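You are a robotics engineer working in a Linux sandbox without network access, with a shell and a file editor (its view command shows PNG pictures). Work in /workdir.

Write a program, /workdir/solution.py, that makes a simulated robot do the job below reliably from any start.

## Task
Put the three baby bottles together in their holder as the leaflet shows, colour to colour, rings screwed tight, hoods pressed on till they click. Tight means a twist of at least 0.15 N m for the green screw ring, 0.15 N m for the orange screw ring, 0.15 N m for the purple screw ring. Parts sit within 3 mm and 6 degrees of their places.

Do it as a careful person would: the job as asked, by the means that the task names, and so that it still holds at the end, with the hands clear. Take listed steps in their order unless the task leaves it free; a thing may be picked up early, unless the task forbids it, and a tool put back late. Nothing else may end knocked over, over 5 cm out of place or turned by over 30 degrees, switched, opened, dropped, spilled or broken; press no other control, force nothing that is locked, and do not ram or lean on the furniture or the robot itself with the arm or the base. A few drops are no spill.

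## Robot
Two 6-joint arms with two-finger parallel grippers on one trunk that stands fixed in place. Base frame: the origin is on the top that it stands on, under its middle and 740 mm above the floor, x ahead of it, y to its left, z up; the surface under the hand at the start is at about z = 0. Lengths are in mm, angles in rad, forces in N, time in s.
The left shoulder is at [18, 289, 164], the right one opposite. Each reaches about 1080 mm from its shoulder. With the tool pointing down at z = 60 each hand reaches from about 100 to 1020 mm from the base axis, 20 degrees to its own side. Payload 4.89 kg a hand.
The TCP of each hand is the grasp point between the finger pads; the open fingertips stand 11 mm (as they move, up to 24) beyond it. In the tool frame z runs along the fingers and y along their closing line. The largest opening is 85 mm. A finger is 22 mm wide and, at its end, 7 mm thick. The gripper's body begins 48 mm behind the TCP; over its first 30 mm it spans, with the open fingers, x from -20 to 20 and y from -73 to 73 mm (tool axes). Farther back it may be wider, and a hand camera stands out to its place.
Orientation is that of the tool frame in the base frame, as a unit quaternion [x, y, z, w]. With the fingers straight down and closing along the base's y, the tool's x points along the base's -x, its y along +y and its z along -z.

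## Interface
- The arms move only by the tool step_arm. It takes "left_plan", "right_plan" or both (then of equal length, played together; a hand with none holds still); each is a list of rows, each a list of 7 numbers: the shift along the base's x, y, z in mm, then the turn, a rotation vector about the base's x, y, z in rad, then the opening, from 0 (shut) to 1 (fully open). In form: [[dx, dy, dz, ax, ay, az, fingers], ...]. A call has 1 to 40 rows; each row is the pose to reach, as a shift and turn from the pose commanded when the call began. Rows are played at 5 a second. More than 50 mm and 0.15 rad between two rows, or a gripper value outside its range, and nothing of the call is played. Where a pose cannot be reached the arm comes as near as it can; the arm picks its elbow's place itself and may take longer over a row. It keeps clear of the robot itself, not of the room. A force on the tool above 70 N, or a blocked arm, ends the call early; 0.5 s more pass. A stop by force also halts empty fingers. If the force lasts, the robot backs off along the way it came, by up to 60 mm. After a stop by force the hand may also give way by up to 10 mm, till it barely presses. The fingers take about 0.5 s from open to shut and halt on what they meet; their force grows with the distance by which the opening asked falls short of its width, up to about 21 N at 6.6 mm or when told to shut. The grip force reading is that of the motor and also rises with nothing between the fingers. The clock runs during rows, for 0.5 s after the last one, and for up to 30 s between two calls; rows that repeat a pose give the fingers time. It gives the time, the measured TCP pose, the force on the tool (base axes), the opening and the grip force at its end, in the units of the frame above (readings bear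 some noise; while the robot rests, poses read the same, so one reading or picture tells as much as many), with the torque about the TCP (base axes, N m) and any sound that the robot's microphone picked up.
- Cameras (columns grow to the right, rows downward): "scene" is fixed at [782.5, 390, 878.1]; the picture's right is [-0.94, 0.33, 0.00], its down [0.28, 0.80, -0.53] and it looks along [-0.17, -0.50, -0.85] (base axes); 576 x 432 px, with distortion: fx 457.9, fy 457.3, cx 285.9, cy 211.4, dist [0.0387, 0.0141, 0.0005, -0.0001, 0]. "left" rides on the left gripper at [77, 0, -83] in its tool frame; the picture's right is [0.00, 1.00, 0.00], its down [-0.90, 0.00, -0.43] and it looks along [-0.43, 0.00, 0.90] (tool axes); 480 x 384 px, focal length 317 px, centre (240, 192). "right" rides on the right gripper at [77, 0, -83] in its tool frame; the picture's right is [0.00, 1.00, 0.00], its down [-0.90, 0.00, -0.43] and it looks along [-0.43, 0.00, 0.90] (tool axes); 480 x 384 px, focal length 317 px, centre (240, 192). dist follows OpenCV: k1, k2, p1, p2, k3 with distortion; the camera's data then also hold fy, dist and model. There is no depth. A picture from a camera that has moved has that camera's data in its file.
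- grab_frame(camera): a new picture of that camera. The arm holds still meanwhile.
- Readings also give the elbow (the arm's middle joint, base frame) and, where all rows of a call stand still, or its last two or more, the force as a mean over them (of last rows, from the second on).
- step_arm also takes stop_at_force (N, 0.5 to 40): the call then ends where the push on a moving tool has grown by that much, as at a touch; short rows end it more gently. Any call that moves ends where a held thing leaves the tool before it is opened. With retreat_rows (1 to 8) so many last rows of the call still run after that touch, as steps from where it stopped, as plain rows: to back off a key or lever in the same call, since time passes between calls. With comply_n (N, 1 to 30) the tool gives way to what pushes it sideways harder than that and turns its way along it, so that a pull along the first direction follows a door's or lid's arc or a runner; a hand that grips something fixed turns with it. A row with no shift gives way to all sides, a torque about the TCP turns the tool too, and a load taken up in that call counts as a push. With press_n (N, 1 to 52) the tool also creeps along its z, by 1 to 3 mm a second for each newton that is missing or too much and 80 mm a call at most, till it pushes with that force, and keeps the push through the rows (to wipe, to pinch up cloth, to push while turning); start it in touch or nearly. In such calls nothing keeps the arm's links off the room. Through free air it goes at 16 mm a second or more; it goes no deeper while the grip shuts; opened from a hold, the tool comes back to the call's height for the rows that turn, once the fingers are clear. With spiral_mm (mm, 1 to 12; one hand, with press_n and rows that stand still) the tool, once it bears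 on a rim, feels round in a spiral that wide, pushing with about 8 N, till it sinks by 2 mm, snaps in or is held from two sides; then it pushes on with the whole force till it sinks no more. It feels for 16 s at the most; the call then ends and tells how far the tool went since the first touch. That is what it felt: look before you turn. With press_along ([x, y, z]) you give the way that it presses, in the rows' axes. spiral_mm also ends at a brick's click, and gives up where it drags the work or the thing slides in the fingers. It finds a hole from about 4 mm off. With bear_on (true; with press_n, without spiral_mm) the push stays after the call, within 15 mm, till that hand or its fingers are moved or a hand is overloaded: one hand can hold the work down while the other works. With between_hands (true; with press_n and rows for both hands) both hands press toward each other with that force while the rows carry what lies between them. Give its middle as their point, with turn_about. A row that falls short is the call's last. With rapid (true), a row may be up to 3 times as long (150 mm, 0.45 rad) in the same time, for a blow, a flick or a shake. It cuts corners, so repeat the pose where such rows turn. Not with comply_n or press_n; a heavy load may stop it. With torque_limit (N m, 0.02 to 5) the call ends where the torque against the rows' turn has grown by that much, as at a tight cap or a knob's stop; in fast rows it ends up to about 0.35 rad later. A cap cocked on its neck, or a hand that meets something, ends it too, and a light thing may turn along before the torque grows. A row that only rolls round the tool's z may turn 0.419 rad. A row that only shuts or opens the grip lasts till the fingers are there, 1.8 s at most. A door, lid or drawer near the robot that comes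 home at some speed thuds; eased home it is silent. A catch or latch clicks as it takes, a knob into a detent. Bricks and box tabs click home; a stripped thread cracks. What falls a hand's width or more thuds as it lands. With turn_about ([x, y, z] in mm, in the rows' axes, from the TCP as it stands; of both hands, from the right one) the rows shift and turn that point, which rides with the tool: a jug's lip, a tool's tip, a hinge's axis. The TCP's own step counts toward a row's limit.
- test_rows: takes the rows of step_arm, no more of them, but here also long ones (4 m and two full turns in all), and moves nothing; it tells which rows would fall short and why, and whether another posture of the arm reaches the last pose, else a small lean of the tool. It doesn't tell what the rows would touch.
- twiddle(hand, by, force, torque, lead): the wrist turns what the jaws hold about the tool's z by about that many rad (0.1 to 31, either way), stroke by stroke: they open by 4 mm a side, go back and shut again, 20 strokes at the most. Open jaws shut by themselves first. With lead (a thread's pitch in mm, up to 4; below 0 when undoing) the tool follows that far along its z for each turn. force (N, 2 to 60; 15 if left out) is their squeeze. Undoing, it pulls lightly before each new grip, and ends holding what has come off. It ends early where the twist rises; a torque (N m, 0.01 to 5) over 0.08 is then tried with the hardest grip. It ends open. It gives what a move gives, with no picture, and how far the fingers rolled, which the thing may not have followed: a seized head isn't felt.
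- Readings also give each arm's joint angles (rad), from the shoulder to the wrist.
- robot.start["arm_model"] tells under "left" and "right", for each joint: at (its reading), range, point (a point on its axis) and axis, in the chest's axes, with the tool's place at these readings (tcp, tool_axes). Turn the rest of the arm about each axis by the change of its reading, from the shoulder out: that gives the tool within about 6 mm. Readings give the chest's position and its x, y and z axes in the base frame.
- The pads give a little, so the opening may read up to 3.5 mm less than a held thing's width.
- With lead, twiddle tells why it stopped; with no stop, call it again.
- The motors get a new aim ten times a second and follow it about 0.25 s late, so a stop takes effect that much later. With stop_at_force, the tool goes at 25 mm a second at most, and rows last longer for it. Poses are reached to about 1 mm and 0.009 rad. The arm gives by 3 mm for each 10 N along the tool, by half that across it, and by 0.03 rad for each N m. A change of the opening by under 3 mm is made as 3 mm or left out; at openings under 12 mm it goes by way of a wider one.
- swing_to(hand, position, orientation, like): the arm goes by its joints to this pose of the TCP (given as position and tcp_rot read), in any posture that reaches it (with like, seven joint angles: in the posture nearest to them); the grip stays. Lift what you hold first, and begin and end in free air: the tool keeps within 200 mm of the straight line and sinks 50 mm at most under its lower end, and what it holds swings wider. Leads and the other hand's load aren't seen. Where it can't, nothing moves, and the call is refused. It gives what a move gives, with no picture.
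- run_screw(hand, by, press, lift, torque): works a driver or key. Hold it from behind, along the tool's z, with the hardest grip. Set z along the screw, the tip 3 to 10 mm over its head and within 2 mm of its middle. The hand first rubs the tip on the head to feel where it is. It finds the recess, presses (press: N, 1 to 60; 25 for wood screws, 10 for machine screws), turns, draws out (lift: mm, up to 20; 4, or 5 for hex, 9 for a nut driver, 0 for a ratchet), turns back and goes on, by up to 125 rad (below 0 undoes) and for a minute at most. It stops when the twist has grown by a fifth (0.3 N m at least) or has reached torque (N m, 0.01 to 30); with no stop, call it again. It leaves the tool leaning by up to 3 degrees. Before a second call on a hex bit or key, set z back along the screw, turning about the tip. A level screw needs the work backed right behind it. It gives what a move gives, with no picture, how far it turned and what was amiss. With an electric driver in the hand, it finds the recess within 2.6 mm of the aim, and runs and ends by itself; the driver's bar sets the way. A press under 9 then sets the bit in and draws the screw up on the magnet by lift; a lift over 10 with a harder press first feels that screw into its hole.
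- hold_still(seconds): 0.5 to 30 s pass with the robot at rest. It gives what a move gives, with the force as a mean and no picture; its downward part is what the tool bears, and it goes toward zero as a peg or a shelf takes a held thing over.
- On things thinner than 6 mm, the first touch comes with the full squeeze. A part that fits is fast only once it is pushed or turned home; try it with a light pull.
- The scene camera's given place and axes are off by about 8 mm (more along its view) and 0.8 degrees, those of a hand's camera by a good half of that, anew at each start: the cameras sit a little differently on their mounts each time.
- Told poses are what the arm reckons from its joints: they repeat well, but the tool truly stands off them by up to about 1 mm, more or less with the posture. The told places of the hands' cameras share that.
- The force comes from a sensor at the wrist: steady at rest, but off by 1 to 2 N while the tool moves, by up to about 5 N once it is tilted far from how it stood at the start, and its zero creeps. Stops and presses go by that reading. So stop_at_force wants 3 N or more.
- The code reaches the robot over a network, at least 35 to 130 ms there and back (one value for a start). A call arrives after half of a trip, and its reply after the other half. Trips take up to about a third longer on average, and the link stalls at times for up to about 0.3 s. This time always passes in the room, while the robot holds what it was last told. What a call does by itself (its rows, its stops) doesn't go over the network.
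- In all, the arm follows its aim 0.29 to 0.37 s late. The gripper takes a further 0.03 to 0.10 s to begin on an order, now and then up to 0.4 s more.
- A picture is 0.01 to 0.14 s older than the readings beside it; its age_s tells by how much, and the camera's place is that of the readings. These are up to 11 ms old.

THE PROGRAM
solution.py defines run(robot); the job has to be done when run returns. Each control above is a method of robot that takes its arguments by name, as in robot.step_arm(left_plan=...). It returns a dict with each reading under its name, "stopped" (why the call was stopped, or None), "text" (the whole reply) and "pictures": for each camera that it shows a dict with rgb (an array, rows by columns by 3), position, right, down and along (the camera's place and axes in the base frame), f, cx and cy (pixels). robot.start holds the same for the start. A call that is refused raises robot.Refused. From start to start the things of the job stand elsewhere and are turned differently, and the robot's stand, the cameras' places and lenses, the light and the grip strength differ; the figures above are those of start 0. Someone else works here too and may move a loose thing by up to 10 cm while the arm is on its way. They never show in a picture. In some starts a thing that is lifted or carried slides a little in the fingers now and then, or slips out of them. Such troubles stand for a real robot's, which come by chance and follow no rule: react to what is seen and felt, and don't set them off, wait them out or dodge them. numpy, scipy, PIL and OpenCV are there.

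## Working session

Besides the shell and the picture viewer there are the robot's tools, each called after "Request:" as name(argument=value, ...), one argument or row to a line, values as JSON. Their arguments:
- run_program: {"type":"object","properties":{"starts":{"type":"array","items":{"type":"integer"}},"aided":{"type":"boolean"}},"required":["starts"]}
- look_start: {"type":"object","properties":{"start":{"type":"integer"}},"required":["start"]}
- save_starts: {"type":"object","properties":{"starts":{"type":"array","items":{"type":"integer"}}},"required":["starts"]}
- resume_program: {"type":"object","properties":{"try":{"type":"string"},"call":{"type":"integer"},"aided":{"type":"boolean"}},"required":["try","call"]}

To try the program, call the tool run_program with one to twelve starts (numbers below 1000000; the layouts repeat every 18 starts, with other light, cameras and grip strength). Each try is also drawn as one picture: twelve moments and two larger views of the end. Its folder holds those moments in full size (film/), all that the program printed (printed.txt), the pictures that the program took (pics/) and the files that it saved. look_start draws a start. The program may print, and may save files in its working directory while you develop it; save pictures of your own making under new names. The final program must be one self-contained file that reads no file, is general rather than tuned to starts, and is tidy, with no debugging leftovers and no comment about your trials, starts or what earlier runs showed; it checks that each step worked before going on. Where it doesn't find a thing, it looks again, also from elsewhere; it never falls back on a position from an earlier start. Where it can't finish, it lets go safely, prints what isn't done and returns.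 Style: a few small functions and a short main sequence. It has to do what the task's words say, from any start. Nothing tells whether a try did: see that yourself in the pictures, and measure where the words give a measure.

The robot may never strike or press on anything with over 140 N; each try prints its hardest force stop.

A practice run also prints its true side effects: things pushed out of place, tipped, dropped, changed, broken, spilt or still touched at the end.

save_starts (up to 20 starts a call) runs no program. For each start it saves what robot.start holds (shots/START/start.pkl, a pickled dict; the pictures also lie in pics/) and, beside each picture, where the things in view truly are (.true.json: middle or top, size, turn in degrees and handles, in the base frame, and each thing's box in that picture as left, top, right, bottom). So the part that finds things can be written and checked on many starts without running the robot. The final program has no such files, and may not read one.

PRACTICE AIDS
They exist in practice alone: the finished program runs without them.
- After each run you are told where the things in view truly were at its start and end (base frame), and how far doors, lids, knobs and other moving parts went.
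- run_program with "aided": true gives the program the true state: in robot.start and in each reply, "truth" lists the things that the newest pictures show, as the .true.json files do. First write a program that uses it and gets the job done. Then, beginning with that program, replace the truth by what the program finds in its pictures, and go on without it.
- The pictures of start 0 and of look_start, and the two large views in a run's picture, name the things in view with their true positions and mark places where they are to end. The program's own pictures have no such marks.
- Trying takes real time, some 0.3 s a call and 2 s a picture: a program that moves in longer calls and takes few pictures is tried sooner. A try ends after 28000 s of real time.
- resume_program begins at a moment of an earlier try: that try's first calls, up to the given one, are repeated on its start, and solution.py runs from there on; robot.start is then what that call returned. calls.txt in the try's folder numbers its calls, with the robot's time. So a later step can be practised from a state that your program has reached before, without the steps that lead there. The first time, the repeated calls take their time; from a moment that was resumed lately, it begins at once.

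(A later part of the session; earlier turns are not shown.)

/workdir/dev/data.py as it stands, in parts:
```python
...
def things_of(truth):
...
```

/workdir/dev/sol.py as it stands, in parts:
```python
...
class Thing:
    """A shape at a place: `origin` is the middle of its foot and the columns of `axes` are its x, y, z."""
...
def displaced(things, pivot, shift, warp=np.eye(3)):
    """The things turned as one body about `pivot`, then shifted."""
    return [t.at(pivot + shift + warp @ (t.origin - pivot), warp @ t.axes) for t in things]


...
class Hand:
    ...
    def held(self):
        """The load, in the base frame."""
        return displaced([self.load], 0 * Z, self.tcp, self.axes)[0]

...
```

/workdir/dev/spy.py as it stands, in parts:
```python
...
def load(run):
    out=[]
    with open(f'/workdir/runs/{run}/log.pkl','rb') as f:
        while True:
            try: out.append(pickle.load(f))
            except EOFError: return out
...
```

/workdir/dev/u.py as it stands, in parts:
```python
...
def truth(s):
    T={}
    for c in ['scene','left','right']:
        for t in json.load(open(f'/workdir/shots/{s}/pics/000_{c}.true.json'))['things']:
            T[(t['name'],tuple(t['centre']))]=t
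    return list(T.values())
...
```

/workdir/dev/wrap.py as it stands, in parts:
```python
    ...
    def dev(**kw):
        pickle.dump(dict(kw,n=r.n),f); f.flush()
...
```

Request:
run_program(
  starts=[1,18,27,21],
  aided=true,
)

```text
start 1: the program ran to its end; ended at 1467 s after 742 calls; force stops 0; side effects: none; picture: runs/020_start1/film.png
truly, at the start (base frame, mm): bottle holder middle [499.0, -111.0, 19.0], turned -110.0 degrees; green banded bottle middle [651.0, 253.0, 55.0], turned -178.0 degrees; vent tube middle [670.0, 91.0, 11.0], turned 51.0 degrees; rubber teat middle [669.0, -328.0, 22.0], turned -155.0 degrees; orange banded bottle middle [665.0, -255.0, 55.0], turned 90.0 degrees; vent tube middle [613.0, 137.0, 11.0], turned 141.0 degrees; rubber teat middle [588.0, -328.0, 22.0], turned -167.0 degrees; purple banded bottle middle [666.0, -409.0, 55.0], turned -67.0 degrees; vent tube middle [573.0, 243.0, 11.0], turned -129.0 degrees; rubber teat middle [462.0, 106.0, 22.0], turned 16.0 degrees; green screw ring middle [540.0, 110.0, 11.0], turned -180.0 degrees; green bottle hood middle [495.0, 230.0, 23.0], turned 90.0 degrees; orange screw ring middle [540.0, 170.0, 11.0], turned 90.0 degrees; orange bottle hood middle [475.0, 170.0, 23.0], turned 90.0 degrees; purple screw ring middle [381.0, 117.0, 11.0], turned 121.0 degrees; purple bottle hood middle [435.0, 230.0, 23.0], turned 0.0 degrees
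truly, at the end (base frame, mm): bottle holder middle [498.0, -112.0, 19.0], turned -110.0 degrees; green banded bottle middle [531.0, -34.0, 67.0], turned -101.0 degrees; orange banded bottle middle [502.0, -114.0, 67.0], turned -138.0 degrees; purple banded bottle middle [473.0, -192.0, 67.0], turned 93.0 degrees; green screw ring middle [531.0, -34.0, 122.0], turned 74.0 degrees; green bottle hood middle [531.0, -34.0, 150.0], turned 31.0 degrees; orange screw ring middle [502.0, -114.0, 122.0], turned -55.0 degrees; orange bottle hood middle [502.0, -114.0, 150.0], turned 59.0 degrees; purple screw ring middle [473.0, -192.0, 122.0], turned -3.0 degrees; purple bottle hood middle [473.0, -192.0, 150.0], turned -41.0 degrees; bottle set leaflet middle [260.0, -196.0, 133.0], turned 80.0 degrees
TROUBLE things at the teat are not where they were
TROUBLE the fingers did not close on the ring
TROUBLE things at the ring are not where they were
  click 35 [ 0.6 -0.7 -0.8] [-1.   3.  35.2] True
 cpu 125

start 18: the program ran to its end; ended at 1339 s after 690 calls; force stops 0; side effects: none; picture: runs/020_start18/film.png
truly, at the start (base frame, mm): bottle holder middle [511.0, -39.0, 19.0], turned -6.0 degrees; green banded bottle middle [655.0, 236.0, 55.0], turned -91.0 degrees; vent tube middle [664.0, 137.0, 11.0], turned 46.0 degrees; rubber teat middle [664.0, -360.0, 22.0], turned -154.0 degrees; orange banded bottle middle [558.0, -289.0, 55.0], turned -163.0 degrees; vent tube middle [601.0, 102.0, 11.0], turned 47.0 degrees; rubber teat middle [600.0, -395.0, 22.0], turned 178.0 degrees; purple banded bottle middle [648.0, -242.0, 55.0], turned 57.0 degrees; vent tube middle [575.0, 243.0, 11.0], turned -124.0 degrees; rubber teat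 middle [378.0, 107.0, 22.0], turned -106.0 degrees; green screw ring middle [540.0, 110.0, 11.0], turned -180.0 degrees; green bottle hood middle [495.0, 230.0, 23.0], turned 90.0 degrees; orange screw ring middle [540.0, 170.0, 11.0], turned 90.0 degrees; orange bottle hood middle [475.0, 170.0, 23.0], turned 90.0 degrees; purple screw ring middle [475.0, 110.0, 11.0], turned -180.0 degrees; purple bottle hood middle [435.0, 230.0, 23.0], turned -90.0 degrees
truly, at the end (base frame, mm): bottle holder middle [511.0, -38.0, 19.0], turned -6.0 degrees; green banded bottle middle [428.0, -25.0, 67.0], turned -33.0 degrees; orange banded bottle middle [512.0, -33.0, 67.0], turned 10.0 degrees; purple banded bottle middle [595.0, -42.0, 67.0], turned 169.0 degrees; green screw ring middle [428.0, -25.0, 122.0], turned 66.0 degrees; green bottle hood middle [428.0, -25.0, 150.0], turned 25.0 degrees; orange screw ring middle [512.0, -33.0, 122.0], turned 47.0 degrees; orange bottle hood middle [512.0, -33.0, 150.0], turned 74.0 degrees; purple screw ring middle [595.0, -42.0, 122.0], turned 73.0 degrees; purple bottle hood middle [595.0, -42.0, 150.0], turned -109.0 degrees
  click 20 [ 0.   0.1 -0.3] [-2.6  0.7 20.9] True
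 cpu 102

start 27: the program ran to its end; ended at 1569 s after 782 calls; force stops 0; side effects: none; picture: runs/020_start27/film.png
truly, at the start (base frame, mm): bottle holder middle [389.0, 19.0, 19.0], turned -103.0 degrees; green banded bottle middle [219.0, 373.0, 55.0], turned -88.0 degrees; vent tube middle [291.0, 309.0, 11.0], turned 84.0 degrees; rubber teat middle [661.0, -109.0, 22.0], turned -174.0 degrees; orange banded bottle middle [528.0, -94.0, 55.0], turned -143.0 degrees; vent tube middle [265.0, 253.0, 11.0], turned -169.0 degrees; rubber teat middle [599.0, -151.0, 22.0], turned -134.0 degrees; purple banded bottle middle [591.0, -7.0, 55.0], turned -133.0 degrees; vent tube middle [183.0, 282.0, 11.0], turned -85.0 degrees; rubber teat middle [96.0, 96.0, 22.0], turned 120.0 degrees; green screw ring middle [362.0, 225.0, 11.0], turned 60.0 degrees; green bottle hood middle [117.0, 230.0, 23.0], turned 135.0 degrees; orange screw ring middle [211.0, 205.0, 11.0], turned -127.0 degrees; orange bottle hood middle [145.0, 173.0, 23.0], turned 135.0 degrees; purple screw ring middle [187.0, 131.0, 11.0], turned 135.0 degrees; purple bottle hood middle [63.0, 194.0, 23.0], turned -47.0 degrees
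truly, at the end (base frame, mm): bottle holder middle [385.0, 14.0, 19.0], turned -102.0 degrees; green banded bottle middle [406.0, 95.0, 67.0], turned -111.0 degrees; orange banded bottle middle [388.0, 12.0, 67.0], turned -34.0 degrees; purple banded bottle middle [372.0, -70.0, 67.0], turned -44.0 degrees; green screw ring middle [406.0, 95.0, 122.0], turned -36.0 degrees; green bottle hood middle [406.0, 95.0, 150.0], turned 39.0 degrees; orange screw ring middle [388.0, 12.0, 122.0], turned 95.0 degrees; orange bottle hood middle [388.0, 12.0, 150.0], turned 138.0 degrees; purple screw ring middle [372.0, -70.0, 122.0], turned 2.0 degrees; purple bottle hood middle [372.0, -70.0, 150.0], turned -129.0 degrees; bottle set leaflet middle [177.0, -231.0, 133.0], turned 123.0 degrees
TROUBLE the teat has left the fingers
TROUBLE things at the teat are not where they were
TROUBLE the ring does not sit in its place
  click 35 [ 1.3 -0.7 -0.9] [-2.1  4.3 34.8] True
 cpu 129

start 21: the program ran to its end; ended at 1444 s after 721 calls; force stops 0; side effects: none; picture: runs/020_start21/film.png
truly, at the start (base frame, mm): bottle holder middle [522.0, -32.0, 19.0], turned -162.0 degrees; green banded bottle middle [661.0, 228.0, 55.0], turned -166.0 degrees; vent tube middle [663.0, 119.0, 11.0], turned 35.0 degrees; rubber teat middle [644.0, -344.0, 22.0], turned 176.0 degrees; orange banded bottle middle [536.0, -436.0, 55.0], turned 96.0 degrees; vent tube middle [613.0, 137.0, 11.0], turned 141.0 degrees; rubber teat middle [547.0, -335.0, 22.0], turned 169.0 degrees; purple banded bottle middle [667.0, -439.0, 55.0], turned -42.0 degrees; vent tube middle [573.0, 243.0, 11.0], turned -129.0 degrees; rubber teat middle [410.0, 97.0, 22.0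], turned 5.0 degrees; green screw ring middle [544.0, 105.0, 11.0], turned 176.0 degrees; green bottle hood middle [495.0, 230.0, 23.0], turned 90.0 degrees; orange screw ring middle [540.0, 170.0, 11.0], turned 90.0 degrees; orange bottle hood middle [475.0, 170.0, 23.0], turned 90.0 degrees; purple screw ring middle [475.0, 110.0, 11.0], turned -180.0 degrees; purple bottle hood middle [435.0, 230.0, 23.0], turned -90.0 degrees
truly, at the end (base frame, mm): bottle holder middle [522.0, -33.0, 19.0], turned -162.0 degrees; green banded bottle middle [603.0, -11.0, 67.0], turned -102.0 degrees; orange banded bottle middle [524.0, -37.0, 67.0], turned -121.0 degrees; purple banded bottle middle [444.0, -62.0, 67.0], turned 106.0 degrees; green screw ring middle [603.0, -11.0, 122.0], turned 69.0 degrees; green bottle hood middle [603.0, -11.0, 150.0], turned 32.0 degrees; orange screw ring middle [524.0, -37.0, 122.0], turned -40.0 degrees; orange bottle hood middle [524.0, -37.0, 150.0], turned 74.0 degrees; purple screw ring middle [444.0, -62.0, 122.0], turned 65.0 degrees; purple bottle hood middle [444.0, -62.0, 150.0], turned -116.0 degrees
TROUBLE things at the teat are not where they were
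  click 35 [ 0.6 -0.4 -0.8] [-3.   2.5 35.8] True
 cpu 117
```

```bash
cd /workdir; cut -c1-150 runs/020_start27/dev.txt | grep -v 'found' | sed 's/stopped in row/row/; s/the force on the tool changed by as much as was asked/force/'
```

```text
mount left [ 7.3 -0.1 -7.  -0.9 -1.8 -0.3] [392.2  17.5  12. ]
mount right [ 2.6 -3.9 -1.1 -1.4 -0.9  1.1] [393.1  19.2  12. ]
plan bottle orange left [527.8 -92.3  55. ] [  0.   0. 322. 322.] 10.9
  holder [-0.8 -1.8  0. ] 0.91
  gripped 53.3 32.2
  load 53.3 32.3 [0.6]
  load 53.3 32.4 [0.5]
  lowered [ 0.4  0.2 -0.1] [-0.9  0.1  3.4]
  verify [-0.5 -1.   1.6] 0.1 0.72
plan bottle purple left [591.   -7.5  55. ] [  0.   0. 338. 315.] 10.8
  holder [ 0.  -0.1 -0. ] 0.84
  gripped 53.3 32.3
  load 53.3 32.3 [0.7]
  load 53.3 32.7 [0.7]
  lowered [ 0.2 -0.2  0. ] [0.3 0.8 3. ]
  verify [-0.3 -0.8  1.9] 0.1 0.77
plan bottle green left [217.2 372.9  55. ] [  0.  15. 112. 322.] 11.9
  holder [-0.2  0.3  0. ] 0.84
  gone vent None [289.5 308.6  11.8] 0.0
  gone vent None [290.3 308.3  11.8] 0.0
  gripped 53.6 33.1
  load 53.6 32.3 [0.6]
  load 53.6 32.3 [0.6]
  lowered [ 0.2 -0.3  0.2] [ 0.  -0.1  3.6]
  verify [-1.1 -0.4  1.4] 0.1 0.74
plan vent green left [181.6 281.3  11.8] [ 79.  60. 345. 330.] 7.0
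  holder [-0.2 -0.3  0. ] 0.77
  gripped 37.3 32.0
  load 37.3 33.1 [0.9]
  load 37.3 32.6 [0.4]
  lowered [ 0.2 -0.  -1.5] [-2.2  0.4 -0.3]
  verify [0.5 1.2 1.5] 3.9 0.85
plan vent orange left [290.1 308.3  11.8] [ 79. -75. 195.  45.] 6.3
  holder [-0.1 -0.2 -0. ] 0.78
  gripped 37.3 32.3
  load 37.3 32.5 [0.7]
  load 37.3 32.4 [0.6]
  lowered [-0.1  0.3 -1. ] [-3.   3.6 -1.3]
  verify [2.  0.4 1.3] 3.6 0.88
plan vent purple left [264.5 252.7  11.8] [ 79.  75.  22. 330.] 3.4
  holder [ 0.2  0.1 -0. ] 0.78
  gripped 36.7 32.6
  load 36.7 32.9 [0.8]
  load 36.7 32.4 [0.1]
  lowered [ 0.2  0.1 -1.1] [-1.9  0.2  0. ]
  verify [-0.  -0.9  1.9] 0.7 0.84
plan teat green left [ 599.3 -148.8   22. ] [  0.  15. 322. 338.] 9.0
  holder [-0.5 -0.   0. ] 0.76
  gripped 23.6 4.6
  load 23.6 4.6 [0.3]
  load 23.6 4.9 [0.2]
  lowered [ 0.1  0.1 -0.4] [-0.1 -0.4  1.3]
  verify [ 0.7 -0.8  0.5] 1.6 0.57
plan teat orange left [ 599.3 -148.9   22. ] [  0.  15.   0. 322.] 8.8
  holder [-0.1  0.2  0. ] 0.73
  gripped 22.0 0.0
  gap 22.0 0.0
TROUBLE the teat has left the fingers
look [ 593.9 -149.     0. ] [('teat', None)]
  gone teat None [ 599.5 -148.6   22. ] 0.01
plan teat orange left [ 661.8 -106.6   22. ] [  0.  15. 330. 322.] 8.8
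  holder [0.2 0.1 0. ] 0.73
  gripped 23.6 4.2
  load 23.6 4.2 [0.4]
  load 23.6 3.6 [0.3]
  lowered [-0.4 -0.1 -0. ] [0.3 0.2 1.1]
  verify [-0.5 -0.3  0.2] 1.2 0.58
plan teat purple left [ 661.8 -106.6   22. ] [  0.   0. 330. 315.] 10.5
  holder [ 0.1 -0.3 -0. ] 0.78
  gone teat None [ 661.8 -106.6   22. ] 0.02
TROUBLE things at the teat are not where they were
look [ 661.8 -106.6    0. ] [('teat', None)]
look [ 610. -130.    0.] [('teat', None)]
look [610. 130.   0.] [('teat', None)]
look [ 380. -130.    0.] [('teat', None)]
look [ 610. -390.    0.] [('teat', None)]
look [380. 130.   0.] [('teat', None)]
plan teat purple left [93.  95.6 22. ] [  0.   0. 218. 315.] 11.5
  holder [ 0.2  0.2 -0. ] 0.78
  gripped 23.9 3.3
  load 23.9 3.5 [0.3]
  load 23.9 3.7 [0.4]
  [323] persist/fit/place/lower/slide/step: row 7 (left hand): force []
  lowered [ 0.7 -0.2 -0.4] [0.1 0.3 1.8]
  verify [-0.6 -0.4  1.1] 1.3 0.57
plan ring green left [361.5 224.8  11. ] [  0.   0. 345. 338.] 11.8
  holder [-0.1  0.1 -0. ] 0.7
  gripped 47.5 32.8
  load 47.5 32.7 [0.8]
  load 47.5 32.3 [0.8]
  [346] persist/fit/place/lower/slide/step: row 7 (left hand): force []
  lowered [0.1 0.2 4. ] [0.5 0.5 1.8]
  load 47.5 32.2 [0.8]
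  [351] persist/fit/place/lower/slide/step: row 7 (left hand): force []
  lowered [0.1 0.3 4.1] [0.1 0.2 1.1]
  verify [-5.9 -3.2  0.6] 0.8 0.86
TROUBLE the ring does not sit in its place
plan ring orange left [210.4 204.7  11. ] [  0.   0. 338. 322.] 11.9
  holder [-3.7 -4.9  0. ] 0.74
  gripped 48.1 31.8
  load 48.1 32.9 [0.7]
  load 48.1 32.5 [0.6]
  [375] persist/fit/place/lower/slide/step: row 5 (left hand): force []
  lowered [ 0.3 -0.1  8.8] [ 0.5 -0.1  1.7]
  load 48.1 32.9 [0.8]
  [380] persist/fit/place/lower/slide/step: row 7 (left hand): force []
  lowered [0.1 0.7 0.1] [0.3 0.5 2. ]
  verify [-1.3  1.   1.5] 0.5 0.9
  holder [ 0.1 -0.2 -0. ] 0.71
  start [387.7  12.3 156.1] 42.5 [ 0.1  1.9 10.8]
  stroke [388.1  12.1 152.7] 0.03 [-0.2  2.  14.9]
  start [387.7  12.2 154. ] 41.2 [-0.7  2.1 10.2]
  stroke [388.   11.5 150.5] 0.03 [-0.1  1.3 15.5]
  start [387.4  12.6 152. ] 42.5 [-0.9  2.7 10.5]
  stroke [388.2  11.6 151.7] 0.1 [-0.9  0.8 12.7]
  start [388.   12.6 156.2] 27.5 [-1.7  3.1 13.5]
  stroke [387.9  11.9 156.1] 0.1 [-2.   0.1 15.2]
  start [387.8  12.7 156.7] 26.8 [-1.3  3.  10.4]
  stroke [387.6  12.1 156.4] 0.09 [-0.5  0.2 15.2]
  start [387.9  12.4 156.7] 27.5 [-1.   3.3 10.3]
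  stroke [388.7  12.1 156.5] 0.11 [-0.2  1.  14.4]
  start [387.1  12.6 157.4] 27.2 [-0.5  2.7 10.7]
  stroke [388.2  12.1 157.1] 0.13 [ 1.   0.7 14.2]
  start [388.3  12.  158. ] 27.2 [-1.2  2.7 10.3]
  stroke [388.1  11.8 157.7] 0.07 [-1.8  2.9 16.1]
plan ring purple left [186.7 129.7  11. ] [  0.   0. 322. 315.] 11.7
  holder [-0.5  0.1 -0. ] 0.78
  gripped 48.8 33.4
  load 48.8 32.3 [0.8]
  load 48.8 32.3 [0.8]
  [490] persist/fit/place/lower/slide/step: row 7 (left hand): force []
  lowered [0.6 0.2 0.2] [0.1 1.  1.6]
  verify [-1.   0.3  1. ] 0.6 0.89
  holder [-0.4  0.4  0. ] 0.77
  start [370.4 -69.9 156.2] 41.9 [-0.2  1.4  9.8]
  stroke [371.1 -70.3 152.8] 0.0 [ 0.2  1.  16.1]
  start [370.4 -69.7 153.9] 41.9 [-0.1  2.  10.3]
  stroke [370.1 -70.  150.2] 0.02 [-0.5  1.5 14.9]
  start [370.9 -70.3 151.4] 41.9 [-0.6  2.1 10.2]
  stroke [371.5 -70.5 150.3] 0.1 [ 1.3  0.5 13.8]
  start [370.7 -69.7 150.6] 41.6 [-0.5  1.2 10.1]
  stroke [370.8 -70.  150.1] 0.1 [-0.5  0.9 14.4]
  start [370.2 -69.8 151. ] 42.5 [0.  1.9 9.4]
  stroke [370.3 -70.  149.8] 0.11 [-1.4  1.  15.8]
  start [370.7 -70.  150.8] 41.6 [-0.5  2.   9.9]
  stroke [371.5 -70.4 150.2] 0.12 [-0.3  1.9 15. ]
  start [370.5 -69.4 156.7] 26.8 [ 1.1  3.2 14.7]
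  stroke [370.  -69.7 156.5] 0.08 [-0.8 -0.3 14.1]
  start [370.4 -68.3 157.3] 27.5 [-0.4  2.4 10.2]
  stroke [370.6 -69.3 157.2] 0.09 [-1.3  1.5 15. ]
plan ring green left [404.4  94.9 128.6] [  1.   0. 330.  15.] 8.9
  holder [-0.  -0.6  0. ] 0.8
  gripped 48.1 32.8
  load 48.1 32.7 [0.5]
  load 48.1 32.4 [0.6]
  lowered [-0.1 -0.5  0.8] [ 1.5 -1.6  3.3]
  verify [-0.8 -0.   0.4] 1.1 0.89
  holder [-0.6  0.3  0. ] 0.77
  start [404.5  95.6 156.1] 41.9 [-0.7  1.7 11.7]
  stroke [404.6  95.1 152.8] 0.04 [-0.6  0.4 15. ]
  start [404.6  96.1 154.3] 41.9 [-1.4  1.5 10.9]
  stroke [405.2  95.4 151.1] 0.03 [-2.5 -0.2 13.7]
  start [404.7  95.2 156.5] 20.9 [-2.6 -0.2 14.9]
  stroke [405.3  94.8 156.6] 0.09 [ 1.8  0.7 12.5]
  start [404.4  95.3 157.3] 26.8 [-0.6  3.3 11.2]
  stroke [405.1  95.3 156.7] 0.08 [ 2.2  1.2 15.2]
  start [404.4  95.3 157.7] 26.8 [-1.4  2.9 10.8]
  stroke [404.3  94.8 157.5] 0.11 [-2.8  1.3 16.4]
  start [404.7  95.9 158.4] 26.5 [-2.1  2.3 11.6]
  stroke [404.4  95.7 158.1] 0.11 [-2.   1.8 14.3]
  start [404.6  95.6 159.3] 25.6 [-1.4  1.8 11.3]
  stroke [404.8  95.5 159.1] 0.17 [ 0.3  1.5 15.9]
  start [404.   95.4 160.2] 27.2 [-1.2  2.3 11.3]
  stroke [404.8  94.9 158.6] 0.05 [-0.2  0.  13.6]
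plan hood orange left [144.2 172.6  23. ] [  0.   0. 322. 322.] 12.0
  holder [0.9 0.1 0. ] 0.81
  gripped 46.4 9.7
  load 46.4 9.2 [0.3]
  load 46.4 9.3 [0.4]
  lowered [ 0.7 -0.4  0.1] [1.1 1.6 4.5]
  verify [-0.7 -0.4  2. ] 0.6 0.67
  [719] persist/click/slide/step: row 10 (left hand): force []
  touch [ 0.2 -0.1  1. ]
  click 20 [ 1.  -0.5  0.1] [-0.3  2.3 19.8] False
  [721] persist/click/press/step:  ['heard: snap']
  click 35 [ 1.2 -1.1 -0.5] [-1.9  5.5 34.3] True
plan hood green left [115.9 229.4  23. ] [  0.  15.  68. 330.] 11.7
  holder [-0.  -0.4  0. ] 0.75
  gripped 46.4 9.7
  load 46.4 9.9 [0.5]
  load 46.4 9.9 [0.5]
  lowered [ 0.3  0.  -0.1] [0.1 0.7 4.2]
  verify [-0.2 -1.1  2.3] 0.1 0.84
  [748] persist/click/slide/step: row 10 (left hand): force []
  touch [ 0.5 -0.7  1.1]
  [749] persist/click/press/step:  ['heard: snap']
  click 20 [ 0.8 -0.6 -0.4] [-1.2  2.5 20.4] True
plan hood purple left [ 61.8 193.9  23. ] [  0.  15.  30. 308.] 11.4
  holder [-0.   0.8  0. ] 0.73
  gripped 46.4 9.0
  load 46.4 8.4 [0.6]
  load 46.4 8.6 [0.4]
  lowered [0.9 0.2 0.5] [-0.2  1.   4.3]
  verify [ 0.2 -0.6  2.4] 0.1 0.81
  [778] persist/click/slide/step: row 10 (left hand): force []
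  touch [0.9 0.  1.2]
  click 20 [ 0.8 -0.4 -0. ] [-0.2  2.3 20.5] False
  [780] persist/click/press/step:  ['heard: snap']
  click 35 [ 1.3 -0.7 -0.9] [-2.1  4.3 34.8] True
```

View /workdir/runs/020_start27/film.png

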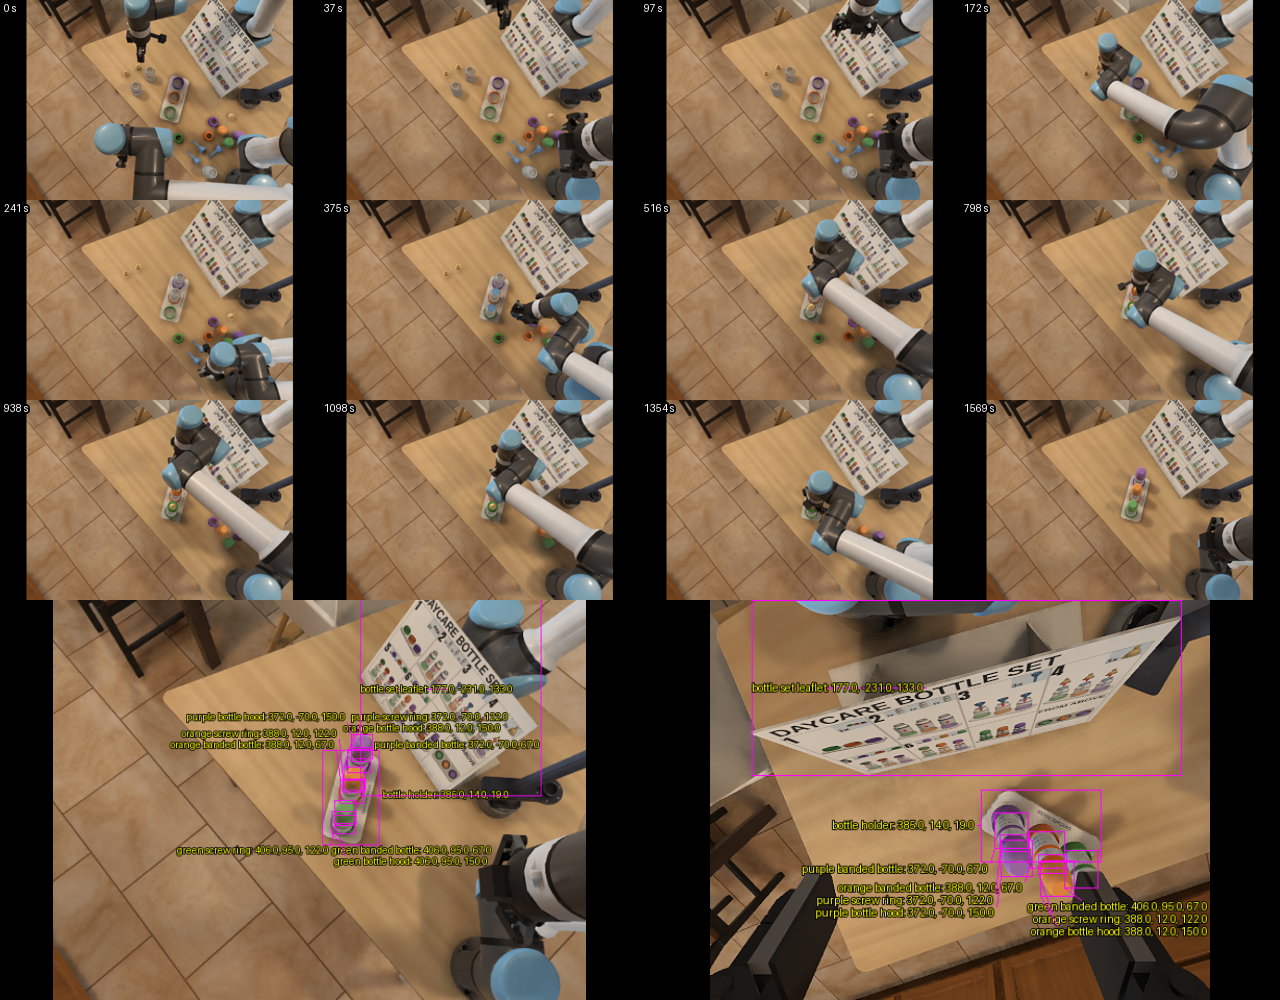

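```bash
cd /workdir; for s in 1 18 21; do echo == $s; cut -c1-130 runs/020_start$s/dev.txt | grep -v 'found\|^  load\|holder\|gripped\|\] persist' | awk '/^plan (ring)/{p=1} /^plan hood/{p=0} p||/TROUBLE|gone|look/' ; done
```

```text
== 1
  gone teat None [462.3 105.7  22. ] 0.03
TROUBLE things at the teat are not where they were
look [462.3 105.7   0. ] [('teat', None)]
look [380. 130.   0.] [('teat', None)]
look [610. 130.   0.] [('teat', None)]
look [ 380. -130.    0.] [('teat', None)]
look [ 610. -130.    0.] [('teat', None)]
plan ring green left [539.2 109.7  11. ] [  0.   0. 315. 330.] 10.8
  lowered [-0.7 -0.5  0. ] [1.1 0.4 3.6]
  verify [-0.2  0.1  1. ] 1.1 0.87
  start [530.3 -33.1 155.3] 42.0 [-0.6  0.8 11.7]
  stroke [530.5 -33.8 152. ] 0.02 [-0.5 -0.1 14. ]
  start [530.6 -33.3 152.9] 41.5 [-0.5  1.  11.8]
  stroke [530.6 -33.9 149.8] 0.04 [ 0.2  1.7 13.8]
  start [530.4 -32.8 151.1] 42.5 [ 0.   1.6 11.7]
  stroke [530.3 -33.3 150.2] 0.13 [-1.1  0.  14. ]
  start [530.4 -33.3 151.2] 41.2 [-0.2  2.  12.8]
  stroke [531.3 -33.7 150.8] 0.13 [-0.2  1.  15.7]
  start [531.  -33.8 151.1] 42.5 [-0.9  1.7 11.6]
  stroke [530.9 -33.7 151. ] 0.11 [-1.3  0.1 14.4]
  start [530.8 -33.3 156.3] 27.2 [ 0.6  0.2 12.2]
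  stroke [530.9 -33.7 156.2] 0.16 [ 0.4  0.5 16.7]
  start [530.4 -33.1 157.1] 27.2 [-0.7  2.6 13. ]
  stroke [530.9 -33.9 156.7] 0.13 [-0.2  1.7 14.5]
  start [530.9 -33.1 158.2] 27.2 [-0.1  2.6 12.1]
  stroke [530.4 -33.6 158. ] 0.12 [ 0.5 -1.  14.6]
plan ring orange left [539.5 170.1  11. ] [  0.   0. 352. 322.] 10.9
  lowered [-0.  0.  0.] [0.4 0.7 2.2]
  verify [-0.6  0.3  1.4] 1.0 0.89
  start [ 501.6 -113.5  156.1] 42.5 [-0.1  1.7 10.6]
  stroke [ 501.5 -114.   152.9] 0.01 [ 0.3  0.9 14.4]
  start [ 502.1 -114.2  153.8] 41.2 [ 0.1  2.3 11.7]
  stroke [ 502.6 -113.8  150.4] 0.04 [ 0.5  3.3 13.7]
  start [ 502.2 -113.4  151.8] 42.5 [ 0.   2.3 10.8]
  stroke [ 502.6 -113.4  151.7] 0.11 [ 1.   1.  14.4]
  start [ 501.  -113.8  157.1] 27.2 [-0.6  1.3 12.7]
  stroke [ 501.3 -113.6  157. ] 0.06 [-1.3  1.  13.7]
  start [ 501.9 -113.4  158.7] 27.5 [ 0.5  2.5 10.4]
  stroke [ 502.6 -113.9  158.7] 0.19 [-1.   3.8 15.4]
  start [ 502.  -113.2  159.7] 27.2 [ 0.5  3.  10.8]
  stroke [ 501.8 -114.1  159.6] 0.15 [-1.4  3.7 14.9]
  start [ 502.  -113.7  160.1] 25.2 [ 0.4  2.4 11.2]
  stroke [ 501.7 -113.5  159.1] 0.13 [-1.9  2.3 14.4]
  start [ 501. -114.  160.] 27.2 [ 1.2  1.3 10.4]
  stroke [ 501.5 -114.5  158.6] 0.17 [ 0.5  0.8 14.9]
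plan ring purple left [381.1 117.4  11. ] [  0.   0. 338. 315.] 11.0
TROUBLE the fingers did not close on the ring
plan ring purple left [380.7 116.7  11. ] [  0.   0. 338. 315.] 11.0
  gone ring purple [380.7 116.7  11. ] 0.01
TROUBLE things at the ring are not where they were
plan ring purple left [304.1  87.6  11. ] [  0.   0. 315. 315.] 11.0
  lowered [-0.3  0.3  0.2] [1.3 1.1 3.6]
  verify [-0.4  1.   0.8] 1.2 0.9
  start [ 472.7 -191.7  156.1] 42.5 [-0.3  2.2 12.1]
  stroke [ 472.6 -192.3  153. ] 0.02 [-0.7  0.6 15.4]
  start [ 472.6 -192.   154.2] 40.8 [ 1.   1.6 12. ]
  stroke [ 472.4 -192.9  150.8] 0.02 [ 0.2  0.6 13.8]
  start [ 472.5 -192.5  156.7] 22.5 [-0.6  1.9 15.8]
  stroke [ 472.6 -192.4  156.6] 0.11 [ 1.   1.8 13.8]
  start [ 472.3 -192.   157.7] 21.2 [-1.2  1.7 12.4]
  stroke [ 472.2 -192.3  157.4] 0.07 [ 0.7 -0.5 13.3]
  start [ 472.1 -191.4  158.5] 20.8 [ 0.2  1.9 12.2]
  stroke [ 471.9 -192.2  158. ] 0.14 [-2.5  1.  16.5]
  start [ 472.3 -191.5  159.1] 24.0 [-0.3  2.8 12.2]
  stroke [ 473.  -192.3  158.8] 0.13 [ 1.8  0.4 15. ]
  start [ 472.6 -191.7  159.9] 22.5 [ 0.9  2.6 11.1]
  stroke [ 472.2 -193.5  159.3] 0.03 [-0.1 -1.3 11.1]
  start [ 472.1 -191.7  160.7] 22.0 [ 0.7  1.6 10.5]
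  stroke [ 471.6 -191.6  159.7] 0.12 [-1.9  0.7 15.3]
== 18
plan ring green left [538.4 110.4  11. ] [  0.   0. 315. 322.] 10.0
  lowered [ 0.6  0.2 -0.4] [-0.9  0.   2.9]
  verify [0.1 0.4 0.5] 2.1 0.88
  start [427.6 -26.1 156.2] 42.5 [-1.5  1.6 13.3]
  stroke [427.1 -25.8 153.1] 0.03 [-1.9 -1.1 14.7]
  start [426.7 -25.4 154.1] 41.0 [-0.4  0.1 14.1]
  stroke [426.9 -26.1 150.8] 0.04 [-1.8 -2.2 14.1]
  start [427.2 -26.5 156.9] 19.4 [-3.9 -1.  15.5]
  stroke [427.6 -26.2 156.7] 0.05 [-3.5  1.  17.8]
  start [426.6 -25.4 157.6] 22.7 [-1.9  1.9 12.4]
  stroke [426.8 -26.3 157.4] 0.17 [-4.3 -2.2 16. ]
  start [427.  -25.6 157.9] 24.5 [-1.9  1.1  9.3]
  stroke [426.7 -25.9 157.7] 0.1 [-3.   0.9 14.1]
  start [426.6 -25.3 159. ] 24.1 [-1.8  2.4 12.4]
  stroke [426.6 -25.1 159. ] 0.11 [-2.8  1.5 16.6]
  start [426.8 -25.6 159.7] 24.1 [-3.8  1.6 15.1]
  stroke [428.3 -26.6 159.3] 0.06 [ 0.  -0.2 15.5]
  start [427.5 -25.5 160.1] 26.6 [-2.3  2.8 13.9]
  stroke [427.3 -25.6 159.2] 0.1 [-2.1 -0.6 13.9]
plan ring orange left [539.2 170.   11. ] [  0.   0. 352. 330.] 11.0
  lowered [-0.5 -0.1 -0.2] [-0.7  0.4  3.8]
  verify [-0.8 -0.5  0.3] 1.6 0.87
  start [509.2 -34.  156.9] 42.5 [-1.8  1.1 11.4]
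  stroke [508.8 -34.6 153.5] 0.02 [-2.8 -0.9 14.1]
  start [509.  -35.8 160.2] 18.7 [-3.6 -1.5 13.1]
  stroke [510.  -35.4 159.9] 0.09 [ 0.2 -1.3 14.6]
  start [508.2 -34.5 161.3] 18.4 [-2.   1.4 11.6]
  stroke [510.  -34.6 159.3] 0.1 [-0.7  1.3 14.5]
  start [508.8 -34.3 160.5] 18.0 [-1.9  1.5 11.9]
  stroke [509.5 -34.5 158.6] 0.07 [ 0.1  0.5 13.3]
  start [507.9 -34.3 160.2] 18.4 [-2.6  0.9 11.6]
  stroke [509.9 -35.1 157.7] 0.1 [ 0.5 -0.5 15. ]
  start [508.7 -35.1 159.2] 18.7 [-1.7  2.5 12. ]
  stroke [509.  -35.1 158.2] 0.12 [-0.5 -1.9 15.5]
  start [509.1 -34.1 159.3] 18.0 [-1.   1.6 11.5]
  stroke [509.8 -34.6 159. ] 0.15 [ 0.7  1.1 15.8]
  start [509.2 -33.9 160.9] 18.4 [-1.4  1.6 11.6]
  stroke [508.7 -34.6 160.3] 0.12 [-2.1 -1.3 15.9]
plan ring purple left [473.4 109.6  11. ] [  0.   0. 315. 330.] 10.8
  lowered [0.6 0.3 8.2] [-0.5  0.   0.7]
  lowered [-0. -0.  8.] [-0.9  0.5  0.1]
  verify [-0.   2.2  0. ] 2.5 0.88
  start [593.8 -42.7 155.7] 42.1 [-1.7  0.6 12.5]
  stroke [593.3 -43.3 152.6] 0.03 [-0.5 -1.9 14.5]
  start [593.1 -43.  153.4] 41.8 [-1.6  0.7 10.5]
  stroke [592.8 -43.5 150.3] 0.04 [-1.6 -1.9 14. ]
  start [593.4 -42.5 150.7] 42.5 [-1.1  0.1 10. ]
  stroke [593.9 -43.5 150.2] 0.14 [-2.4 -1.9 14.6]
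  start [593.4 -42.7 150.7] 41.0 [-1.4  0.7 10.3]
  stroke [593.3 -43.3 150.5] 0.15 [-2.2 -1.7 16.7]
  start [593.6 -42.4 151.3] 42.5 [-2.2  0.7 11.9]
  stroke [594.  -42.9 151. ] 0.15 [-2.3 -1.4 14.9]
  start [593.1 -43.1 156.4] 27.4 [-1.6  1.8 13.1]
  stroke [593.1 -43.8 156.3] 0.09 [-1.4 -1.1 14.4]
  start [592.9 -42.5 157. ] 27.4 [-2.2  0.3 10.5]
  stroke [593.  -43.9 157.1] 0.15 [-2.9 -2.3 14.4]
  start [592.8 -42.4 158.2] 27.4 [-0.9  0.9 11.3]
  stroke [593.  -43.5 158. ] 0.17 [-2.  -2.6 14.8]
== 21
  gone teat None [ 547.  -333.8   22. ] 0.03
TROUBLE things at the teat are not where they were
look [ 547.  -333.8    0. ] [('teat', None)]
look [ 610. -390.    0.] [('teat', None)]
look [ 380. -390.    0.] [('teat', None)]
look [ 610. -130.    0.] [('teat', None)]
look [ 380. -130.    0.] [('teat', None)]
plan ring green left [543.6 105.   11. ] [  0.   0. 315. 330.] 10.7
  lowered [0.4 0.7 0. ] [1.3 0.4 2.4]
  verify [-0.3  1.2  1. ] 1.0 0.89
  start [602.  -10.5 156.2] 42.0 [-1.3  0.4 12.3]
  stroke [602.6 -10.4 153.1] 0.03 [-1.5  1.2 14.2]
  start [602.6 -10.2 154.1] 42.0 [-1.1  1.3 12.5]
  stroke [602.9 -11.  151. ] 0.02 [-2.   0.  16.1]
  start [601.5 -10.  156.7] 20.4 [-1.7  2.4 14.5]
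  stroke [601.3 -10.5 156.6] 0.12 [-2.5  1.  14. ]
  start [601.9 -10.5 157.4] 21.9 [-1.7  1.5 13.3]
  stroke [602.  -10.5 156.9] 0.13 [-3.3  1.3 16. ]
  start [602.  -10.1 157.7] 18.9 [-0.9  2.3 12.7]
  stroke [602.  -10.9 157.5] 0.11 [-2.5  0.2 14.6]
  start [601.9 -11.2 159. ] 21.6 [-1.3  2.1 11.6]
  stroke [601.7 -10.8 158.6] 0.15 [-3.4  0.  15.3]
  start [602.1 -10.6 159.9] 21.6 [-2.3  1.8 13.8]
  stroke [602.2 -10.7 159.6] 0.12 [-1.1 -0.2 14. ]
  start [601.6 -10.  160.6] 23.1 [-0.5  1.5 12.9]
  stroke [601.4 -10.9 159. ] 0.15 [-1.4 -1.  14.3]
plan ring orange left [540.9 169.7  11. ] [  0.   0. 352. 330.] 11.0
  lowered [ 0.  -0.2 -0.2] [-0.1  1.   2.5]
  verify [-0.2 -0.4  0.9] 0.6 0.89
  start [523.9 -36.7 156.2] 42.3 [-1.   0.9 12.8]
  stroke [524.  -36.2 152.9] 0.03 [-0.6  2.4 13.1]
  start [523.3 -36.2 154.2] 40.8 [-1.7  1.9 12.6]
  stroke [523.6 -36.7 151.5] 0.04 [-3.9  1.1 13.7]
  start [524.  -36.4 156.8] 20.4 [-1.5  2.  14.6]
  stroke [524.3 -37.  156.6] -0.03 [-0.9 -1.3 15.2]
  start [523.9 -36.9 158. ] 22.8 [-1.7  1.5 12.2]
  stroke [524.3 -36.5 157.7] 0.17 [-3.2  2.6 16. ]
  start [524.1 -36.8 158.5] 23.1 [-1.   1.9 12.1]
  stroke [523.1 -36.2 157.8] 0.14 [-3.1  0.2 16.2]
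  start [523.3 -36.6 159.5] 22.5 [-1.5  0.9 11.8]
  stroke [522.9 -37.1 158.2] 0.13 [-2.4  0.3 15.9]
  start [523.2 -36.9 159.7] 21.9 [-0.9  0.4 11.5]
  stroke [524.5 -36.5 158.5] 0.18 [-1.1  2.5 15.2]
  start [523.2 -37.4 159.6] 21.3 [-0.5  1.9 14.5]
  stroke [524.1 -36.6 159.2] 0.19 [-2.2  3.1 15.2]
plan ring purple left [475.4 109.3  11. ] [  0.   0. 315. 322.] 11.1
  lowered [-0.  -0.  -0.1] [-0.3  0.1  2.7]
  verify [-0.9  0.9  1. ] 0.8 0.9
  start [442.6 -61.5 155.9] 41.7 [-1.4 -0.1 11.1]
  stroke [442.5 -61.5 152.5] 0.03 [-0.2 -1.1 13.6]
  start [442.6 -61.4 153.3] 42.0 [-1.2  1.2 13.5]
  stroke [442.7 -62.2 150.1] 0.02 [-1.3 -0.5 13. ]
  start [443.2 -62.6 150.8] 42.0 [-0.8  1.6 12.4]
  stroke [442.7 -62.5 150.1] 0.08 [-0.4 -1.1 13.7]
  start [442.4 -61.8 150.9] 42.0 [-1.   1.7 12.4]
  stroke [443.2 -62.  150.7] 0.11 [ 0.   0.4 14.3]
  start [442.7 -62.1 151.2] 42.0 [-0.9  1.8 11.7]
  stroke [443.1 -62.2 151.3] 0.09 [-2.3  0.3 15.2]
  start [442.9 -62.5 156.1] 26.7 [ 0.3 -1.  13.9]
  stroke [443.3 -62.3 156.1] 0.11 [-1.4 -0.9 13.7]
  start [443.1 -61.8 157.1] 27.6 [ 0.1  2.6 13.1]
  stroke [443.  -61.6 156.9] 0.13 [-0.9  1.  15.5]
  start [442.3 -61.2 158.1] 26.4 [-1.   1.9 13.4]
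  stroke [442.3 -61.9 158.2] 0.13 [ 0.   0.6 15.5]
```

```bash
cd /workdir; for s in 1 18 27 21; do stat -c '%y %n' runs/020_start$s/sol_used.py runs/020_start$s/dev.txt; done
cat >> dev/rep.py <<'E'
def devs(run):
    out=[]
    with open(f'/workdir/runs/{run}/dev.pkl','rb') as f:
        while True:
            try: out.append(pickle.load(f))
            except EOFError: return out
def mounts_of(run):
    import re
    m={}
    for l in open(f'/workdir/runs/{run}/dev.txt'):
        if l.startswith('mount'): m[l.split()[1]]=np.array(re.findall(r'\[(.*?)\]',l)[0].split(),float)
    return m
def poses(log):
    st={}; out=[]
    for l in log:
        st={**st,**{k:v for k,v in l[2].items() if k not in('pictures','truth','text')}}; out.append(st)
    return out
def pose(st,h): return np.array(st[h+'_position']),Rotation.from_quat(st[h+'_tcp_rot']).as_matrix()
E
cat > tmp/a.py <<'E'
import sys; sys.path.insert(0,'/workdir/dev')
from rep import *
np.set_printoptions(precision=1)
for run in sys.argv[1:]:
    log=spy.load(run); P=poses(log); print(run)
    for d in devs(run):
        if d['what']!='load': continue
        n=d['n']; tcp,A=pose(P[n],d['hand']); held=displaced([Thing(*d['load'])],0*Z,tcp,A)[0]
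        T=things_of(log[n][2]['truth']); c=[t for t in T if t.kind==held.kind]
        if not c: print(n,held.kind,'not in truth'); continue
        t=min(c,key=lambda t:np.linalg.norm(t.middle-held.middle))
        s=f"{n} {held.kind} {d['hand'][0]} true-nominal(tool) {A.T@(t.middle-held.middle)} tilt {t.truth['tilt']} vs {np.degrees(held.tilt):.0f}"
        if 'place' in log[n][3]:
            b=[x for x in T if x.kind in('socket','bottle') and x is not t]
            if b:
                b=min(b,key=lambda x:np.linalg.norm((x.middle-t.middle)[:2])); s+=f"   off target {(t.middle-b.middle)[:2]}"
            print(s)
E
python tmp/a.py 020_start1 020_start18 020_start27 020_start21
```

```text
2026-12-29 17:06:26.463093194 +0000 runs/020_start1/sol_used.py
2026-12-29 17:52:24.087821296 +0000 runs/020_start1/dev.txt
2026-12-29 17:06:25.831699542 +0000 runs/020_start18/sol_used.py
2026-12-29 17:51:09.983818587 +0000 runs/020_start18/dev.txt
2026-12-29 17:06:26.333127772 +0000 runs/020_start27/sol_used.py
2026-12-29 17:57:09.789591338 +0000 runs/020_start27/dev.txt
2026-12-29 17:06:24.445828934 +0000 runs/020_start21/sol_used.py
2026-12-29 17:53:01.083822648 +0000 runs/020_start21/dev.txt
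020_start1
68 bottle l true-nominal(tool) [-0.2  1.4 -0.5] tilt 0 vs 0   off target [-0.5  0.4]
92 bottle r true-nominal(tool) [ 1.3  0.1 -0.1] tilt 0 vs 0   off target [-0.8  0.4]
115 bottle r true-nominal(tool) [ 1.1 -0.6 -0.8] tilt 0 vs 0   off target [-1.  -0.7]
140 vent l true-nominal(tool) [0.6 0.3 1.7] tilt 1 vs 0   off target [-0.5 -0.6]
165 vent l true-nominal(tool) [0.7 0.8 0.7] tilt 0 vs 0   off target [-0.8  0.4]
192 vent r true-nominal(tool) [ 0.2 -0.6  0.3] tilt 1 vs 0   off target [-0.   0.3]
215 teat r true-nominal(tool) [ 0.5  0.3 -0.4] tilt 0 vs 0   off target [0. 0.]
239 teat l true-nominal(tool) [ 0.1  0.9 -0.4] tilt 0 vs 0   off target [0. 0.]
293 teat r true-nominal(tool) [ 1.1 -0.6  0.5] tilt 0 vs 0   off target [ 0. -1.]
317 ring l true-nominal(tool) [-0.6  0.2 -0.1] tilt 0 vs 0   off target [-0.5 -0.6]
428 ring l true-nominal(tool) [ 0.4  1.1 -0.4] tilt 0 vs 0   off target [-0.8 -0.6]
557 ring l true-nominal(tool) [-0.   0.8 -0.2] tilt 0 vs 0   off target [1. 0.]
668 hood l true-nominal(tool) [ 0.4  0.4 -0.2] tilt 0 vs 0   off target [-0.5 -0.6]
697 hood l true-nominal(tool) [0.  1.5 0.8] tilt 0 vs 0   off target [ 0.2 -0.6]
726 hood l true-nominal(tool) [ 0.4  1.5 -0.2] tilt 0 vs 0   off target [0. 0.]
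020_start18
68 bottle l true-nominal(tool) [-0.6  1.2  0.1] tilt 0 vs 0   off target [-0.9  0.2]
91 bottle l true-nominal(tool) [-1.1  0.9 -0.1] tilt 0 vs 0   off target [-0.4  1. ]
114 bottle l true-nominal(tool) [-1.9  0.9  0. ] tilt 0 vs 0   off target [0.  0.8]
139 vent l true-nominal(tool) [1.7 0.2 1.6] tilt 1 vs 1   off target [-2.  0.]
162 vent l true-nominal(tool) [-0.8  0.7  0.7] tilt 1 vs 0   off target [-1.  1.]
187 vent l true-nominal(tool) [1.9 0.1 0.5] tilt 1 vs 0   off target [-3.  0.]
210 teat l true-nominal(tool) [-1.5  0.9 -0. ] tilt 0 vs 0   off target [0.1 0.2]
233 teat l true-nominal(tool) [-1.4  1.2  0.2] tilt 0 vs 0   off target [-0.4  0. ]
256 teat l true-nominal(tool) [-1.9  1.1  0.7] tilt 0 vs 0   off target [ 1.  -0.2]
279 ring l true-nominal(tool) [-0.4  0.7 -0.2] tilt 0 vs 0   off target [-0.9  0.2]
389 ring l true-nominal(tool) [-1.   1.6 -0.6] tilt 0 vs 0   off target [0.6 0. ]
500 ring l true-nominal(tool) [-0.8  0.3 -0.4] tilt 0 vs 0   off target [ 0. -2.]
505 ring l true-nominal(tool) [-0.5  0.1  0.2] tilt 0 vs 0   off target [ 0. -2.]
617 hood l true-nominal(tool) [ 0.2  0.4 -0.1] tilt 0 vs 0   off target [-0.9  0.2]
646 hood l true-nominal(tool) [-0.8  0.5 -0. ] tilt 0 vs 0   off target [-0.4  0. ]
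675 hood l true-nominal(tool) [-0.8  0.6  0. ] tilt 0 vs 0   off target [-1.  -0.2]
020_start27
70 bottle l true-nominal(tool) [-0.4  0.   0.2] tilt 0 vs 0   off target [ 0.1 -1.1]
93 bottle l true-nominal(tool) [-0.2  0.   0. ] tilt 0 vs 0   off target [-0.  -1.3]
118 bottle l true-nominal(tool) [-0.1  0.6 -0.6] tilt 0 vs 0   off target [-0.8  0.1]
142 vent l true-nominal(tool) [ 1.5 -0.3  1.8] tilt 1 vs 0   off target [ 0. -1.]
166 vent l true-nominal(tool) [-0.3  0.4  1. ] tilt 1 vs 0   off target [-2.  0.]
191 vent l true-nominal(tool) [ 0.4 -0.9 -0. ] tilt 1 vs 0   off target [-1.  -1.3]
214 teat l true-nominal(tool) [-1.5  0.3  0. ] tilt 0 vs 0   off target [-0.8 -0.9]
257 teat l true-nominal(tool) [-1.   0.   0.6] tilt 0 vs 0   off target [ 0. -1.]
320 teat l true-nominal(tool) [ 0.7  0.1 -0.2] tilt 0 vs 0   off target [-1.  0.]
343 ring l true-nominal(tool) [-0.6 -0.1  0.3] tilt 0 vs 0   off target [-0.8 -1.9]
348 ring l true-nominal(tool) [ 0.2 -0.  -0.3] tilt 0 vs 0   off target [ 0. -2.]
372 ring l true-nominal(tool) [-0.2 -0.  -0.7] tilt 0 vs 0   off target [ 0. -2.]
377 ring l true-nominal(tool) [0.3 0.  0.3] tilt 1 vs 0   off target [-1. -2.]
487 ring l true-nominal(tool) [ 0.6 -0.2  0.1] tilt 0 vs 0   off target [-1.  0.]
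596 ring l true-nominal(tool) [-1.  -0.5 -0.1] tilt 1 vs 0   off target [-0.4  0.7]
707 hood l true-nominal(tool) [ 0.1 -0.   0.2] tilt 0 vs 0   off target [ 0. -1.]
736 hood l true-nominal(tool) [-0.3  0.4  0.3] tilt 0 vs 0   off target [-0.4 -0.3]
766 hood l true-nominal(tool) [-1.3 -0.1  0.8] tilt 0 vs 0   off target [ 0.6 -2. ]
020_start21
68 bottle l true-nominal(tool) [ 1.3  0.1 -0.4] tilt 0 vs 0   off target [-1.1 -1.2]
92 bottle r true-nominal(tool) [-0.4  0.3 -0.3] tilt 0 vs 0   off target [-1.3  0.8]
115 bottle r true-nominal(tool) [-0.  -0.8 -0. ] tilt 0 vs 0   off target [-0.2 -0.2]
139 vent r true-nominal(tool) [0.3 0.8 1.2] tilt 1 vs 0   off target [0. 1.]
165 vent l true-nominal(tool) [-0.3  0.2  1.8] tilt 1 vs 0   off target [ 1. -1.]
189 vent l true-nominal(tool) [-0.   0.2  0.4] tilt 0 vs 0   off target [ 0.9 -1.2]
213 teat r true-nominal(tool) [ 0.7 -0.3  0.6] tilt 0 vs 0   off target [-1.3 -0.2]
236 teat r true-nominal(tool) [-0.4 -0.4  0.5] tilt 0 vs 0   off target [-0.2  0.8]
293 teat l true-nominal(tool) [ 1.1 -0.3  0.5] tilt 0 vs 0   off target [-1.  0.]
316 ring l true-nominal(tool) [ 1.6 -0.2  0.5] tilt 0 vs 0   off target [-2.  0.]
426 ring l true-nominal(tool) [0.4 0.2 0.1] tilt 0 vs 0   off target [ 0.8 -0.2]
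537 ring l true-nominal(tool) [ 1.   0.3 -0.2] tilt 0 vs 0   off target [0. 0.]
648 hood l true-nominal(tool) [0.8 0.2 0.6] tilt 0 vs 0   off target [-0.1 -0.2]
676 hood l true-nominal(tool) [1.1 0.  0.2] tilt 0 vs 0   off target [ 0.8 -0.2]
705 hood l true-nominal(tool) [ 1.9 -0.   0.7] tilt 0 vs 0   off target [-0.3  0.8]
```

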